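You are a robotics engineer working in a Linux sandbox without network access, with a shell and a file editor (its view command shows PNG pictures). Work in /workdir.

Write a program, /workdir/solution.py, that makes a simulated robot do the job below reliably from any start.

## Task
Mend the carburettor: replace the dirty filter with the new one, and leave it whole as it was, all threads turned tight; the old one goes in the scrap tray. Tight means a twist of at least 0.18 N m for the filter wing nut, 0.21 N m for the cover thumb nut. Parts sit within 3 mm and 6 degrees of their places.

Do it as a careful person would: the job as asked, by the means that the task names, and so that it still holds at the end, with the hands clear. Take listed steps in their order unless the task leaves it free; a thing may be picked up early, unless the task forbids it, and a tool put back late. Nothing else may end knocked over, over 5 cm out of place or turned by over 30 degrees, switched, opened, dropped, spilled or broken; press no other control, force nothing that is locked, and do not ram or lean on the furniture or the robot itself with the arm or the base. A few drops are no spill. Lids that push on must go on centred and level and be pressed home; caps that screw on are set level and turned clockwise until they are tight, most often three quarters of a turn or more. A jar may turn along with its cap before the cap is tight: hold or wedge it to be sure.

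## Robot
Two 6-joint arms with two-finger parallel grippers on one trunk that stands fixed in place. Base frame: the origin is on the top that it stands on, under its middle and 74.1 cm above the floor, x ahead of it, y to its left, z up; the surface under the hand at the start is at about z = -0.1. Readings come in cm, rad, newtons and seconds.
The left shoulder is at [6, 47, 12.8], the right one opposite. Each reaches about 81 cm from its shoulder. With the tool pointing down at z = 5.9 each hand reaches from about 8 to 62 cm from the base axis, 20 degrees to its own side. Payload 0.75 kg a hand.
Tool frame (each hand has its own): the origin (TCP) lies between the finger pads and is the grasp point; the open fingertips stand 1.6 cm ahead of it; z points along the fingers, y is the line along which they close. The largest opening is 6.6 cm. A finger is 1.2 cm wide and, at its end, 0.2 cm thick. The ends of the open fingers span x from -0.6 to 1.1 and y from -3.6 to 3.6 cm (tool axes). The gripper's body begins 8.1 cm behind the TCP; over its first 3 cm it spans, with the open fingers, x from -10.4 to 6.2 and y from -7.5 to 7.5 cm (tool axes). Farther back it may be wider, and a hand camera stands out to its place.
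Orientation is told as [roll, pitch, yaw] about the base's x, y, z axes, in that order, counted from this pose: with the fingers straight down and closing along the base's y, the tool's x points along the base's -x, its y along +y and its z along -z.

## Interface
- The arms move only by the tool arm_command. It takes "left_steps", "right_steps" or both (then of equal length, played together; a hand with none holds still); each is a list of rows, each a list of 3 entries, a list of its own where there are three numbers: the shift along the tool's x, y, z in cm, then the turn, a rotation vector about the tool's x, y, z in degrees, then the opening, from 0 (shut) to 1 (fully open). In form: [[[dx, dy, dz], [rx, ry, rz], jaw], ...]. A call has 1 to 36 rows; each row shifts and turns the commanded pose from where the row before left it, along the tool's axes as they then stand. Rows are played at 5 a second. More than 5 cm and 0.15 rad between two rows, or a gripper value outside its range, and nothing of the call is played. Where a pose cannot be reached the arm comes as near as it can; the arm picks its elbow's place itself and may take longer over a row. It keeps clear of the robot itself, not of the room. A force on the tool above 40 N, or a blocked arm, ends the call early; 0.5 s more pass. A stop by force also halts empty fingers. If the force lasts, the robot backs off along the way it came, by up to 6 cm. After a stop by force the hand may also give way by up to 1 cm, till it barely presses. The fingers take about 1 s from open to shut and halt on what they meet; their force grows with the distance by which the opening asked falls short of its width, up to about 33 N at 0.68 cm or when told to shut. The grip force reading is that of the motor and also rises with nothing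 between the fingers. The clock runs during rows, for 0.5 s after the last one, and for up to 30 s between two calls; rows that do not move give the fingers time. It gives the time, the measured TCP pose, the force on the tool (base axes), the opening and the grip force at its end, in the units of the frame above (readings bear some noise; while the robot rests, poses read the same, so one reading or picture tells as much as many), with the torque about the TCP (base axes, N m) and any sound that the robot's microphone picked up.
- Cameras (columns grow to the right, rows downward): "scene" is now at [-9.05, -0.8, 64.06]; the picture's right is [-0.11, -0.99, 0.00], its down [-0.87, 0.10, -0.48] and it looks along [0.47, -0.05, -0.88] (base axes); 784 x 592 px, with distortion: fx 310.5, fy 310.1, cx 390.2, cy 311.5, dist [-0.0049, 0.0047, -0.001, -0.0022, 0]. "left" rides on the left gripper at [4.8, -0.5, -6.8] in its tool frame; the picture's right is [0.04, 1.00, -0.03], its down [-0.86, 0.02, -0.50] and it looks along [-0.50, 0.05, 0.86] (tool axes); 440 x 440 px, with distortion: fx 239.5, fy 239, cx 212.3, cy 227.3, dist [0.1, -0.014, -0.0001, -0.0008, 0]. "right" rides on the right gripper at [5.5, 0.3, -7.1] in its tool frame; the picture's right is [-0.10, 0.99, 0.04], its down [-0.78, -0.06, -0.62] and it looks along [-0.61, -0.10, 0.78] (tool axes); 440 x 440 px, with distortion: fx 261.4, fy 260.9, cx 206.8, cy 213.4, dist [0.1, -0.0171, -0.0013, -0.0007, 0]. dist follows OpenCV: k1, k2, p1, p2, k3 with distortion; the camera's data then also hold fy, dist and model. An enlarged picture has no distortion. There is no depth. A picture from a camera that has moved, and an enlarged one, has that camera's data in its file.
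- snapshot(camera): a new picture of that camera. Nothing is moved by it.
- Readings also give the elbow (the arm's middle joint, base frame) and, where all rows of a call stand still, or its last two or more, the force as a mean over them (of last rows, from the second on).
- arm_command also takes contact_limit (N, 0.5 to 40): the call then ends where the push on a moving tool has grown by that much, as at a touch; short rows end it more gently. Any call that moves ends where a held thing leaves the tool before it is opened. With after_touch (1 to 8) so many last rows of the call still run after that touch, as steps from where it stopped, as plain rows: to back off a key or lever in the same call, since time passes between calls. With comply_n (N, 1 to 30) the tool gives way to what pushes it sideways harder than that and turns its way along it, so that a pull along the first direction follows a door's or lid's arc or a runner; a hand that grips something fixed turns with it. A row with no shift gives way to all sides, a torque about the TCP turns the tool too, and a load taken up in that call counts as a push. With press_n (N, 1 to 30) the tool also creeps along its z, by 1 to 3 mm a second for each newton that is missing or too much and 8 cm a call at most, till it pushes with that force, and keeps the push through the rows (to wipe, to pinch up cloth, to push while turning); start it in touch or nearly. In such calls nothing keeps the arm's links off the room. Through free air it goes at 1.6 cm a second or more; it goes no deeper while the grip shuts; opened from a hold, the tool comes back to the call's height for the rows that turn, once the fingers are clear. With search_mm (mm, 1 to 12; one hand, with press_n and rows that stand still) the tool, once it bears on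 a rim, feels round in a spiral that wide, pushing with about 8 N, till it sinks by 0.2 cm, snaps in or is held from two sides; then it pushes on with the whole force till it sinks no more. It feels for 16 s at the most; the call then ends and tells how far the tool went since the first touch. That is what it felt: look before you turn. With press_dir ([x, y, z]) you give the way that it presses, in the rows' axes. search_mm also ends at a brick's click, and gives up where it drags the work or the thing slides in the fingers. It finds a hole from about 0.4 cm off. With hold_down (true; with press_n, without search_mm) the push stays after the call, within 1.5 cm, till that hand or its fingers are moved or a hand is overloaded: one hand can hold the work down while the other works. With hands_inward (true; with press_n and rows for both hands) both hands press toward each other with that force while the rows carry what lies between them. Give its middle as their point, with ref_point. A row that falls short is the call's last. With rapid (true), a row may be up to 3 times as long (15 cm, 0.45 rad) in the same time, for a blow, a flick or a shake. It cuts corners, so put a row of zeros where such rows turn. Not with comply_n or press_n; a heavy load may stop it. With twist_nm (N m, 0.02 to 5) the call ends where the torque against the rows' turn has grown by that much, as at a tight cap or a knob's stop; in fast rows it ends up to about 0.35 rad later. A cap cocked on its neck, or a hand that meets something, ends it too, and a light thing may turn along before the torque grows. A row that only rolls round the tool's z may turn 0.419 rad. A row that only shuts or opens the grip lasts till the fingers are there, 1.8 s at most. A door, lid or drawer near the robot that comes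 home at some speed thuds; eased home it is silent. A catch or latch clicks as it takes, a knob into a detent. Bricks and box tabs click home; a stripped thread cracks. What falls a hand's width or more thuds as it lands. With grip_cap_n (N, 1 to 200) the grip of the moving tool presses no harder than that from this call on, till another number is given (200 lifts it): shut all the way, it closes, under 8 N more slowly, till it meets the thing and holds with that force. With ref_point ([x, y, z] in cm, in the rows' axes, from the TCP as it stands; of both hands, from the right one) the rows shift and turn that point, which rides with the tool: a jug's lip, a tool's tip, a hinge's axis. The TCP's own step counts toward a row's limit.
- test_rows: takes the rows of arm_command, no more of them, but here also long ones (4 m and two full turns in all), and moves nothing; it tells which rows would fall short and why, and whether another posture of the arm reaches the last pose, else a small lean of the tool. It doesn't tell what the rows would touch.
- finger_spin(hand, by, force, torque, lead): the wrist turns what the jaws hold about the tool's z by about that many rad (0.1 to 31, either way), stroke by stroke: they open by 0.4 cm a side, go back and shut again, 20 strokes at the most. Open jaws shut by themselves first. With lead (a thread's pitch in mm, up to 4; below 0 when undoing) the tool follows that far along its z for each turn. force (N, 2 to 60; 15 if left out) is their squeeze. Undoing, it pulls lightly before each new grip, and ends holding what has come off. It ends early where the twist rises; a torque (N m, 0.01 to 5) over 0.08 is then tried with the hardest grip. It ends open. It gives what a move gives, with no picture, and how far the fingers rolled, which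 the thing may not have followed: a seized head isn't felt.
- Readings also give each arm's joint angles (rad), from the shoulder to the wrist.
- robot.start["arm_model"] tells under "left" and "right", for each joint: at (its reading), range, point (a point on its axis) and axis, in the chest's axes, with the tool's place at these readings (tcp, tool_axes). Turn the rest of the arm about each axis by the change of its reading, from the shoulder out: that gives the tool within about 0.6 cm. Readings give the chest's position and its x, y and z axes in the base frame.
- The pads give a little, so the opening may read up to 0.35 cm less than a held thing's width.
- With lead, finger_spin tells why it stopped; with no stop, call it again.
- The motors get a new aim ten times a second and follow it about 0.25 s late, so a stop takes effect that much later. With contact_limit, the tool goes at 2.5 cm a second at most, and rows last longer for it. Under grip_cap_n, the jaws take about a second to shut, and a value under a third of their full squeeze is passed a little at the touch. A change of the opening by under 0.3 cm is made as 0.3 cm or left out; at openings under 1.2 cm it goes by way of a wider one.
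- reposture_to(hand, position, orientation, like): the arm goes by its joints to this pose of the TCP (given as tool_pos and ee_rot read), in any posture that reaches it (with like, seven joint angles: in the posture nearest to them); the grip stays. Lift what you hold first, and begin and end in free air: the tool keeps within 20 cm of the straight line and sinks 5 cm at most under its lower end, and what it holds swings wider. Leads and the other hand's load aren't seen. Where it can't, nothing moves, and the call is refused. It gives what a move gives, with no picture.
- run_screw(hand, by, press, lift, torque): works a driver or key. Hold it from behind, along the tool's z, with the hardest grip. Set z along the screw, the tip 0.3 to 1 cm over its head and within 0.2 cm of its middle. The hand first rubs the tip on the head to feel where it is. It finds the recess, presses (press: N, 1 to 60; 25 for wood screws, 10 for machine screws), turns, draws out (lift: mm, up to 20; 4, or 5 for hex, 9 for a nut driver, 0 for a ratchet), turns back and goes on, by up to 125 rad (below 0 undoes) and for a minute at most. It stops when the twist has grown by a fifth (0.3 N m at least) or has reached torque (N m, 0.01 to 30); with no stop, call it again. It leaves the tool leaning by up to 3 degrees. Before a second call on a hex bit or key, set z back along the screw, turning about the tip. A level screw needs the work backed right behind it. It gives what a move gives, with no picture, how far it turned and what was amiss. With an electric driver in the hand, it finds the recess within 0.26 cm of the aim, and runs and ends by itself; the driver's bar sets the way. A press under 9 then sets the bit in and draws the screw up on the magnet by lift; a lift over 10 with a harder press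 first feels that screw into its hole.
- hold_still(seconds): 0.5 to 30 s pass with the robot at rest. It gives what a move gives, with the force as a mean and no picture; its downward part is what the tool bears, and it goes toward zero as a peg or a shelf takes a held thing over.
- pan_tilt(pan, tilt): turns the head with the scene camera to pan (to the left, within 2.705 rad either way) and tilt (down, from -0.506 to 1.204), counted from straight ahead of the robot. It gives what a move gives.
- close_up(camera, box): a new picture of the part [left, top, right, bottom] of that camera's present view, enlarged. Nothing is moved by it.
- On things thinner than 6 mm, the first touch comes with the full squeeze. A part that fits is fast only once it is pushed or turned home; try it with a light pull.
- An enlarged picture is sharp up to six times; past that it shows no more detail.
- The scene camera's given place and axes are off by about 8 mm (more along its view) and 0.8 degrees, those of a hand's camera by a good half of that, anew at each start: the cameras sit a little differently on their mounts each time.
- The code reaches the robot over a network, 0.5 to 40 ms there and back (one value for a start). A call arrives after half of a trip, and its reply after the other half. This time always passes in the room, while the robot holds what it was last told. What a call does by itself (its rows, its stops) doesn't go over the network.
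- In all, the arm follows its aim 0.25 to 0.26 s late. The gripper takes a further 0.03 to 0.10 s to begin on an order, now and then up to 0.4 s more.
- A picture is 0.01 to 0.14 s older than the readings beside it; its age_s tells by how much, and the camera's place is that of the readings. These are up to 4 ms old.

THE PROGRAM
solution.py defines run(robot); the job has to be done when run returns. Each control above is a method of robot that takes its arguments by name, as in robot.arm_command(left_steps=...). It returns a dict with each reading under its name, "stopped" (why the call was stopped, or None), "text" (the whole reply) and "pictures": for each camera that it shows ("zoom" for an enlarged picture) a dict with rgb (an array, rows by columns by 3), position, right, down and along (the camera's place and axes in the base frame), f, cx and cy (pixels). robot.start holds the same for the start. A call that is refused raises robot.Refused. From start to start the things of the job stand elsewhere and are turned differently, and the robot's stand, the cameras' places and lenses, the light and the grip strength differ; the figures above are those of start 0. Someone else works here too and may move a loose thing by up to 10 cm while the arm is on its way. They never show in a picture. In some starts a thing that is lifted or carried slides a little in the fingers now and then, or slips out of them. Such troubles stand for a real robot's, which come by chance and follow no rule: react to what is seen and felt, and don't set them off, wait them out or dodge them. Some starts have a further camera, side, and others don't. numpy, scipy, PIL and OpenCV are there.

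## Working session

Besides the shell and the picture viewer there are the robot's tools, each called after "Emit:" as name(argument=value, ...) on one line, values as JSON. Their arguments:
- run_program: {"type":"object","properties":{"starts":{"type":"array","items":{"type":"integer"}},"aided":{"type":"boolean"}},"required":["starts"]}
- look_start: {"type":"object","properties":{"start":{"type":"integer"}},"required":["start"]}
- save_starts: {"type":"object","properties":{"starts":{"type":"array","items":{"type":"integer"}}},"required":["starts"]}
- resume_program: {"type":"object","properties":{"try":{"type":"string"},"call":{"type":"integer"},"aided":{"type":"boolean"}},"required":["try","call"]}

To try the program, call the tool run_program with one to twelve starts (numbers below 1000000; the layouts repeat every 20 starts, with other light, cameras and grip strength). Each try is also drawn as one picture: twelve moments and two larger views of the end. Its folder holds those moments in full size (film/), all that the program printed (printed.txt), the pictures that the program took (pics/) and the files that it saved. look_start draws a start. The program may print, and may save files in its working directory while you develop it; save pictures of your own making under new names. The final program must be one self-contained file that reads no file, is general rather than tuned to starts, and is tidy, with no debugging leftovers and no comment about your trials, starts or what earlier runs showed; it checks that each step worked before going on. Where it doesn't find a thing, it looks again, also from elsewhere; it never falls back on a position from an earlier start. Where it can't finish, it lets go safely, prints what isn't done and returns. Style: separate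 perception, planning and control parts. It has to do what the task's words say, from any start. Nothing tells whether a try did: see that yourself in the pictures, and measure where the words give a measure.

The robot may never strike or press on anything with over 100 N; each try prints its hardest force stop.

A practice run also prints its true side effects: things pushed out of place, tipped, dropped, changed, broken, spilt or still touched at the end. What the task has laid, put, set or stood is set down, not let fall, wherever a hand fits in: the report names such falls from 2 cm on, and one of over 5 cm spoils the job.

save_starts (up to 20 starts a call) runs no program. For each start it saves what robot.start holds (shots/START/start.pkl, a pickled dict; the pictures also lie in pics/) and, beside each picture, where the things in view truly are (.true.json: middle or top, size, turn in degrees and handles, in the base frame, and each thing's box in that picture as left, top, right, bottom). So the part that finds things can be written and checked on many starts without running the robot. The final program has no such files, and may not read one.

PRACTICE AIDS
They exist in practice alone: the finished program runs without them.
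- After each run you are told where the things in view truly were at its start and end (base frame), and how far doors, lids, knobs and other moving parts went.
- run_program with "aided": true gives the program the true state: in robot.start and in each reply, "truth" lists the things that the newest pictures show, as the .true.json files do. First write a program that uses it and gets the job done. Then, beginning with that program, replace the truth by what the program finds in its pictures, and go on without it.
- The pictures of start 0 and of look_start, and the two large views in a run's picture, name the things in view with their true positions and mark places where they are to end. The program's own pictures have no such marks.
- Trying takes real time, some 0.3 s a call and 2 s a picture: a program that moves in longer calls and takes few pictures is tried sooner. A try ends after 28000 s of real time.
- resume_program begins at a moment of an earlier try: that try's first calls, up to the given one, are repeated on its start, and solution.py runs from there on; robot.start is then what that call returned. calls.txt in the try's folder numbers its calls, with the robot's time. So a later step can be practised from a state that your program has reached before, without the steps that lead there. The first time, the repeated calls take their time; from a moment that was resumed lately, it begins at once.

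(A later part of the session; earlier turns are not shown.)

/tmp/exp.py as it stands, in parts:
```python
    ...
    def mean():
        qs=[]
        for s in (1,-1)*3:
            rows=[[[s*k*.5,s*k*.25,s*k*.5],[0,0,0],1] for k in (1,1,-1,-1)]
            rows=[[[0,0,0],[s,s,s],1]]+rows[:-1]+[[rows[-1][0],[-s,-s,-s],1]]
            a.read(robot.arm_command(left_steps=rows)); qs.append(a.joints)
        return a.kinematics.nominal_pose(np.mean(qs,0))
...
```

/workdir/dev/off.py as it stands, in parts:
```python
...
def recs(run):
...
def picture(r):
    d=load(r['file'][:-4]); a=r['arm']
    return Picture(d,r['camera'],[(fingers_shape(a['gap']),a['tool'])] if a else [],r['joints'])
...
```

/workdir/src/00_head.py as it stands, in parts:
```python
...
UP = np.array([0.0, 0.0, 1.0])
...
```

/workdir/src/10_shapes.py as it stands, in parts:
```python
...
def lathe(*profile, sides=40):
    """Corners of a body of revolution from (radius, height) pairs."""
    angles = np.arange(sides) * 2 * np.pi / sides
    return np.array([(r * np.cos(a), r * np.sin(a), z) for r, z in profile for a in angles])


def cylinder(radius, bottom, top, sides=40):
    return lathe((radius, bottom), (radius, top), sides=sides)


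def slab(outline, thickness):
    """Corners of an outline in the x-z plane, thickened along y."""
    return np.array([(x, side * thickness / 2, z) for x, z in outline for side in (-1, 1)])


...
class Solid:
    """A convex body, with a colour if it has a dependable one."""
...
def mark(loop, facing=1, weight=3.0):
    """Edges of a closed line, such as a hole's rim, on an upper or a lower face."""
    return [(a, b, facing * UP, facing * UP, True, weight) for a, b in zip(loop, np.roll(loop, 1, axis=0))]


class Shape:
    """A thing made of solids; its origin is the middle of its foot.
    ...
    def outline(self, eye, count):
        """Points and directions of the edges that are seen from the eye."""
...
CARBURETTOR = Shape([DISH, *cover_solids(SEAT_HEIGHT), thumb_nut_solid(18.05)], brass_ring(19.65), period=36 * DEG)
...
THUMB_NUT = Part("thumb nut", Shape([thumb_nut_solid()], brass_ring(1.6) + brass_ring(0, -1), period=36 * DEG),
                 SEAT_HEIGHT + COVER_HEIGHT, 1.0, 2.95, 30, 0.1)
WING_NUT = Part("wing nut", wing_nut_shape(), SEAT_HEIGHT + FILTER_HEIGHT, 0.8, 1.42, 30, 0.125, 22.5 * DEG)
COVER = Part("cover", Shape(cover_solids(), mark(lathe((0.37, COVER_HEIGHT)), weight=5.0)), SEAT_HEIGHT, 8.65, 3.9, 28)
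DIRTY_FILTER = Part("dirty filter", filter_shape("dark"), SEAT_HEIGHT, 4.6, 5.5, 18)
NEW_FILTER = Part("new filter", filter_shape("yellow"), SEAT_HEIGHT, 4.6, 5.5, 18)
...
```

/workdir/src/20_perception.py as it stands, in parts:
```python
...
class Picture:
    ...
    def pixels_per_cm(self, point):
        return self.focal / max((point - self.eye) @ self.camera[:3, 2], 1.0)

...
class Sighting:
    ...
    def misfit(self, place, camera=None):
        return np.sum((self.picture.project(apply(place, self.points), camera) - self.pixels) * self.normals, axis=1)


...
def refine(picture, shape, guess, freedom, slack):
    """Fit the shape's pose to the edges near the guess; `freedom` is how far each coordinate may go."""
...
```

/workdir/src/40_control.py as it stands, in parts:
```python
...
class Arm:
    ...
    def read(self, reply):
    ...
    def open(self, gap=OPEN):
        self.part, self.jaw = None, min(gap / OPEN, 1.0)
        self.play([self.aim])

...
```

View /tmp/m.png

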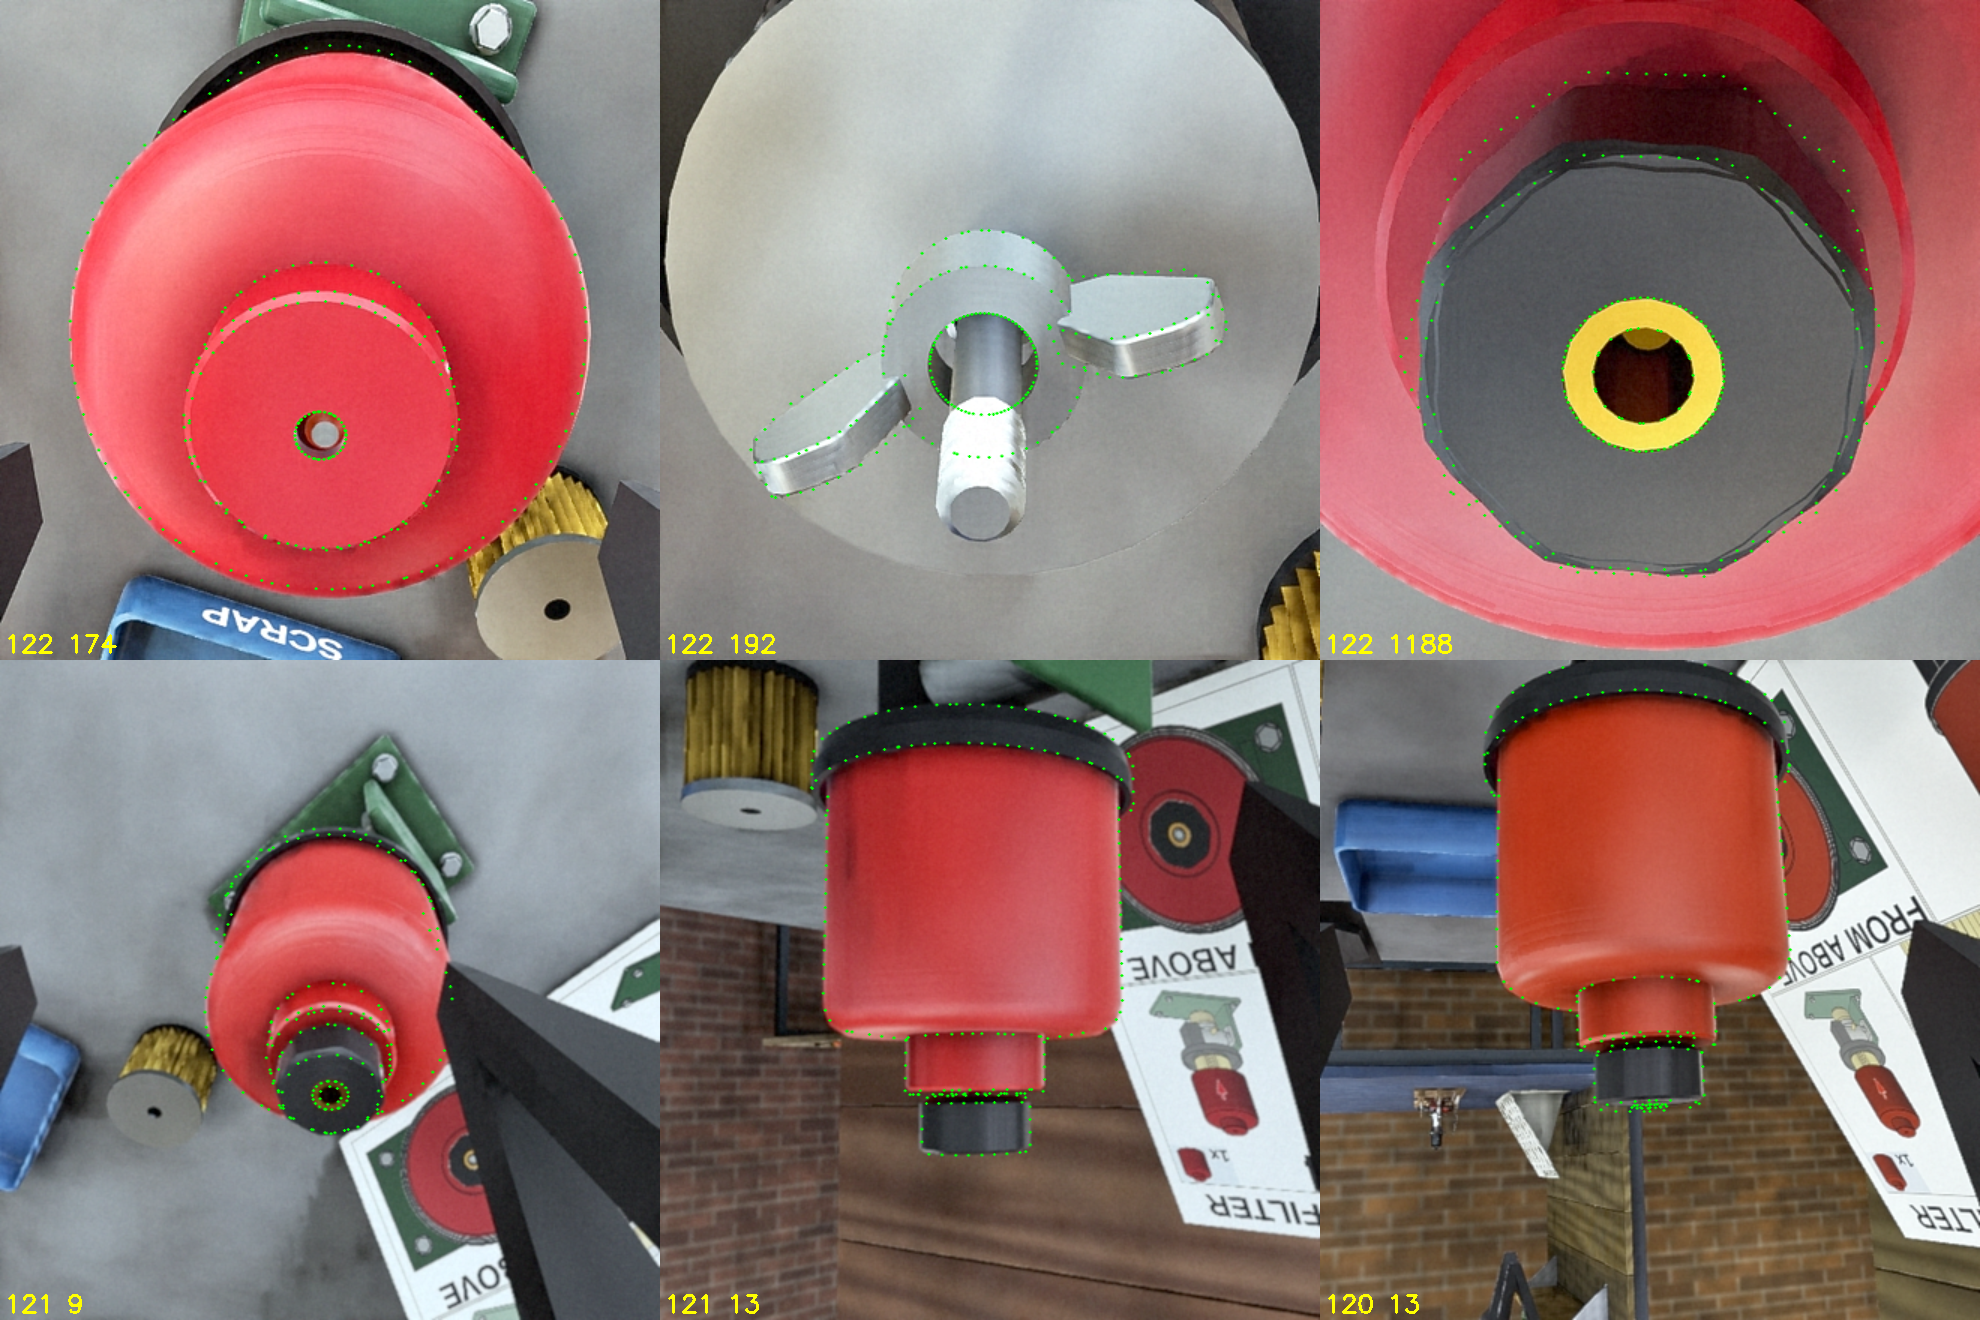

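```bash
cd /workdir && awk '$1>=80 && $1<160' runs/024_start122/log.txt | grep -e shut -e "roll.*foot" -e "<T" | cut -c1-230 | sed 's/foot [^]]*]//; s/18.1, 6.9, //g'
```

```text
 89 279 . shut (1) | l [0.16 -0.02 19.24] y-201 t -0.5 F [-0.1 0.5 -0.1] M 0.01 gap 2.87
 90 284 . roll (1) False | l [0.01 -0.13 19.32] y86 t -0.8 F [1.1 -1.5 0.9] M -0.24 gap 2.86  <T cover [12.9] y-160 t0> <T thumb [18.3] y-160 t0>
 99 295 . shut (1) | l [-0.01 0. 19.24] y-202 t -0.4 F [0. 2.9 -0.5] M -0.02 gap 3.08
 100 300 . roll (1) False | l [-0.01 0.02 19.31] y86 t -0.4 F [-0.5 2.9 0.3] M -0.33 gap 3.07  <T cover [13.0] y126 t0> <T thumb [18.4] y126 t0>
 113 314 . shut (1) | l [0.01 -0.01 19.28] y-202 t -0.4 F [2.5 -4.9 1.1] M -0.09 gap 2.96
 114 320 . roll (1) False | l [0. -0.01 19.34] y87 t -0.5 F [1.3 -3.6 0.1] M -0.11 gap 2.96  <T cover [13.1] y55 t0> <T thumb [18.5] y56 t0>
 116 321 . tug (2) False | l [0. 0. 19.35] y87 t -0.6 F [2.8 -8.8 2.7] M 0.08 gap 2.95  <T cover [13.1] y56 t0>
 123 330 . shut (1) | l [0.01 0. 19.49] y-202 t 0.0 F [-2.8 7.3 -0.8] M 0.06 gap 2.99
 124 335 . roll (1) False | l [0.02 -0.11 19.57] y86 t -0.1 F [0.8 3.2 3.7] M -0.18 gap 2.87  <T cover [13.2] y-25 t0> <T thumb [18.6] y-24 t0>
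 126 336 . tug (2) False | l [0.03 -0.09 19.56] y86 t 0.0 F [1.9 -8.4 3.8] M 0.08 gap 2.87  <T cover [13.2] y-25 t0>
 133 345 . shut (1) | l [0.04 -0.01 19.58] y-202 t -0.4 F [2.4 -5.8 2.5] M -0.01 gap 3.08
 134 351 . roll (1) False | l [0.02 -0.03 19.65] y86 t -0.5 F [0.5 0. 0.1] M -0.13 gap 3.08  <T cover [13.3] y-97 t0> <T thumb [18.7] y-96 t0>
 136 352 . tug (2) False | l [0.01 -0.01 19.66] y86 t -0.6 F [1.9 -8.6 4.] M 0.10 gap 3.08  <T cover [13.3] y-97 t0>
 143 362 . shut (1) | l [0.02 0.02 19.66] y-201 t -0.2 F [-1.9 5.7 -0.5] M -0.03 gap 2.92
 144 367 . roll (1) False | l [-0. 0.01 19.73] y86 t -0.2 F [1.7 -3.6 6.2] M -0.50 gap 2.92  <T cover [13.4] y-170 t0> <T thumb [18.8] y-169 t0>
 146 369 . tug (2) False | l [-0. 0.01 19.74] y86 t -0.3 F [2.2 -7.2 4.3] M 0.04 gap 2.92  <T cover [13.4] y-169 t0> <T thumb [18.8] y-168 t0>
 155 379 . shut (1) | l [-0.01 0.03 19.69] y-202 t -0.3 F [1.9 -6.3 4.7] M 0.04 gap 3.02
 156 385 . roll (1) False | l [-0.02 -0.07 19.78] y86 t -0.9 F [1.2 0.6 0.1] M -0.06 gap 2.86  <T cover [18.1, 6.8, 13.4] y99 t1> <T thumb [18.8] y109 t1>
 157 386 . tug (1) True | l [-0.08 0.11 20.15] y86 t -0.4 F [-0.7 2.7 -4.1] M -0.01 gap 2.86  <T cover [18.1, 6.8, 13.5] y99 t1> <T thumb [18.0, 7.1, 19.2] y109 t1>
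 158 387 park <T thumb [18.0, 7.3, 19.4] y109 t1>
```

```bash
cd /workdir && cat > dev/fitdims.py <<'EOF'
exec(open('/workdir/dev/off.py').read())
which=sys.argv[1]
R=[r for run in ['023_start120','024_start121','024_start122','024_start128'] for r in recs(run) if r['arm'] and r['place'] is not None]
def thumb(d,f=0): return [Solid(lathe((d['tr']-d['tcb'],d['tb']),(d['tr'],d['tb']+d['tcb']+1e-3),(d['tr'],d['th']-d['tcz']),(d['tr']-d['tc'],d['th']),sides=10)+f*UP,'dark'),Solid(cylinder(d['colr'],0,.5)+f*UP)]
def ring(d,f=0): return mark(lathe((d['ro'],d['rh']+f)))+mark(lathe((d['ri'],d['rh']+f)),1,1.5)
def cover(d,f=0): return [Solid(lathe((d['c0'],0),(4.3,d['z1']),(4.2,d['z2']),(3.9,d['z3']),(3.4,d['z35']),(2,d['z4']))+f*UP,'red'),Solid(lathe((d['br'],d['z4']),(d['br'],9.2-d['bc']),(d['br']-d['bc'],9.2))+f*UP)]
if which=='carb':
    D=dict(tr=1.6,tb=.3,tcb=.05,th=1.6,tcz=.12,tc=.12,colr=1.2,ro=.535,ri=.33,rh=1.6,c0=4.3,z1=6.6,z2=7.,z3=7.3,z35=7.45,z4=7.6,br=2.,bc=.1,hole=.37,dr=4.75,d0=8.4,d1=9.4,tf=18.05)
    build=lambda d:dict(CARBURETTOR=Shape([Solid(cylinder(d['dr'],d['d0'],d['d1']))]+cover(d,8.8)+thumb(d,d['tf']),ring(d,d['tf'])),THUMB_NUT=Shape(thumb(d),ring(d)),COVER=Shape(cover(d),mark(lathe((d['hole'],9.2)),weight=5.)))
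    R=[r for i,r in enumerate(R) if r['shape']!='CARBURETTOR' or i%2==0 and r['score']>.6]
else:
    D=dict(hr=.8,hr0=.8,hh=.8,hole=.425,t=.32,x0=.6,z0=.1,x1=.9,x2=1.7,z2=.7,x3=1.9,z3=1.25,x4=1.8,z4=1.6,x5=1.4,z5=1.7,x6=1.,z6=1.5,z7=.9,b=.5,cap=5.3,pr=2.66,fh=.43)
    def build(d):
        w=slab([(d['x0'],d['z0']),(d['x1'],d['z0'])]+[(d[f'x{i}'],d[f'z{i}']) for i in range(2,7)]+[(d['x0'],d['z7'])],d['t'])
        f=Shape([Solid(cylinder(2.8,0,d['b'])),Solid(cylinder(d['pr'],d['b']-.1,d['cap']+.1)),Solid(cylinder(2.8,d['cap'],5.8))],mark(lathe((d['fh'],5.8)),weight=5.))
        return dict(WING_NUT=Shape([Solid(lathe((d['hr0'],0),(d['hr'],d['hh']))),Solid(w),Solid(w*(-1,1,1))],mark(lathe((d['hole'],d['hh'])))),NEW_FILTER=f,DIRTY_FILTER=f)
S=build(D); R=[r for r in R if r['shape'] in S]
for r in R: r['p']=picture(r)
FREE=np.array((2,2,2,.01,.01,.3))
def ev(d,update=False,base=None):
    S=build(d); tot=0
    for r in R:
        s=S[r['shape']]
        if base and s.corners.shape==base[r['shape']].corners.shape and s.starts.shape==base[r['shape']].starts.shape and np.allclose(s.starts.sum(0),base[r['shape']].starts.sum(0)) and np.allclose(np.abs(s.starts).sum(),np.abs(base[r['shape']].starts).sum(),rtol=1e-9): tot+=r['v']; continue
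        f=refine(r['p'],s,r['place'],FREE,.05); n=len(r['p'].outline(s,f.place,260)[0])
        sig=max(.8,.012*r['p'].pixels_per_cm(f.place[:3,3]+s.height*UP))
        v=np.exp(-.5*(f.misfit(f.place)/sig)**2).sum()/n; tot+=v
        if update: r['place']=f.place; r['v']=v
    return tot/len(R)
best=ev(D,True); best=ev(D,True); print(len(R),best)
for step in (.06,.03,.015):
    for k in D:
        if k=='hr0': continue
        for sg in (1,-1):
            moved=False
            while True:
                d=dict(D); d[k]=round(d[k]+sg*step*(.4 if k in('ro','ri','hole','fh') else 1),4)
                try: v=ev(d,base=build(D))
                except Exception: break
                if v<=best+3e-4: break
                D=d; best=ev(D,True); moved=True
            if moved: break
    print(best,D,flush=True)
print({s:np.mean([r['v'] for r in R if r['shape']==s]).round(2) for s in S})
EOF
export OMP_NUM_THREADS=1 OPENBLAS_NUM_THREADS=1; (python dev/fitdims.py carb > /tmp/f1.txt 2>&1 &  python dev/fitdims.py wing > /tmp/f2.txt 2>&1; wait); cat /tmp/f1.txt /tmp/f2.txt
```

```text
48 0.7075664282000562
0.7565691861861379 {'tr': 1.6, 'tb': 0.36, 'tcb': -0.07, 'th': 1.6, 'tcz': 0.06, 'tc': 0.18, 'colr': 1.26, 'ro': 0.535, 'ri': 0.33, 'rh': 1.6, 'c0': 4.3, 'z1': 6.72, 'z2': 7.06, 'z3': 7.36, 'z35': 7.33, 'z4': 7.6, 'br': 2.0, 'bc': 0.1, 'hole': 0.37, 'dr': 4.75, 'd0': 8.4, 'd1': 9.4, 'tf': 18.05}
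0.7672484967262175 {'tr': 1.6, 'tb': 0.36, 'tcb': -0.07, 'th': 1.6, 'tcz': 0.06, 'tc': 0.18, 'colr': 1.26, 'ro': 0.535, 'ri': 0.33, 'rh': 1.6, 'c0': 4.33, 'z1': 6.72, 'z2': 7.12, 'z3': 7.36, 'z35': 7.33, 'z4': 7.6, 'br': 2.0, 'bc': 0.1, 'hole': 0.358, 'dr': 4.72, 'd0': 8.4, 'd1': 9.4, 'tf': 18.05}
0.776322652078064 {'tr': 1.585, 'tb': 0.345, 'tcb': -0.07, 'th': 1.6, 'tcz': 0.06, 'tc': 0.195, 'colr': 1.245, 'ro': 0.535, 'ri': 0.336, 'rh': 1.585, 'c0': 4.33, 'z1': 6.705, 'z2': 7.12, 'z3': 7.375, 'z35': 7.33, 'z4': 7.6, 'br': 2.0, 'bc': 0.1, 'hole': 0.358, 'dr': 4.72, 'd0': 8.4, 'd1': 9.4, 'tf': 18.05}
{'CARBURETTOR': np.float64(0.76), 'THUMB_NUT': np.float64(0.76), 'COVER': np.float64(0.82)}
24 0.7414570914462573
0.8087767711831391 {'hr': 0.8, 'hr0': 0.8, 'hh': 0.8, 'hole': 0.425, 't': 0.32, 'x0': 0.72, 'z0': 0.16, 'x1': 0.9, 'x2': 1.7, 'z2': 0.7, 'x3': 1.9, 'z3': 1.25, 'x4': 1.8, 'z4': 1.6, 'x5': 1.4, 'z5': 1.7, 'x6': 1.0, 'z6': 1.5, 'z7': 0.9, 'b': 0.5, 'cap': 5.3, 'pr': 2.72, 'fh': 0.454}
0.8116909231395938 {'hr': 0.8, 'hr0': 0.8, 'hh': 0.8, 'hole': 0.425, 't': 0.32, 'x0': 0.72, 'z0': 0.16, 'x1': 0.9, 'x2': 1.7, 'z2': 0.7, 'x3': 1.9, 'z3': 1.25, 'x4': 1.8, 'z4': 1.6, 'x5': 1.4, 'z5': 1.7, 'x6': 1.0, 'z6': 1.5, 'z7': 0.9, 'b': 0.56, 'cap': 5.3, 'pr': 2.72, 'fh': 0.454}
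0.8329970775109934 {'hr': 0.785, 'hr0': 0.8, 'hh': 0.8, 'hole': 0.425, 't': 0.305, 'x0': 0.735, 'z0': 0.16, 'x1': 0.9, 'x2': 1.7, 'z2': 0.7, 'x3': 1.9, 'z3': 1.25, 'x4': 1.785, 'z4': 1.585, 'x5': 1.385, 'z5': 1.685, 'x6': 1.0, 'z6': 1.5, 'z7': 0.915, 'b': 0.545, 'cap': 5.3, 'pr': 2.735, 'fh': 0.454}
{'WING_NUT': np.float64(0.83), 'NEW_FILTER': np.float64(0.88), 'DIRTY_FILTER': np.float64(0.79)}
```

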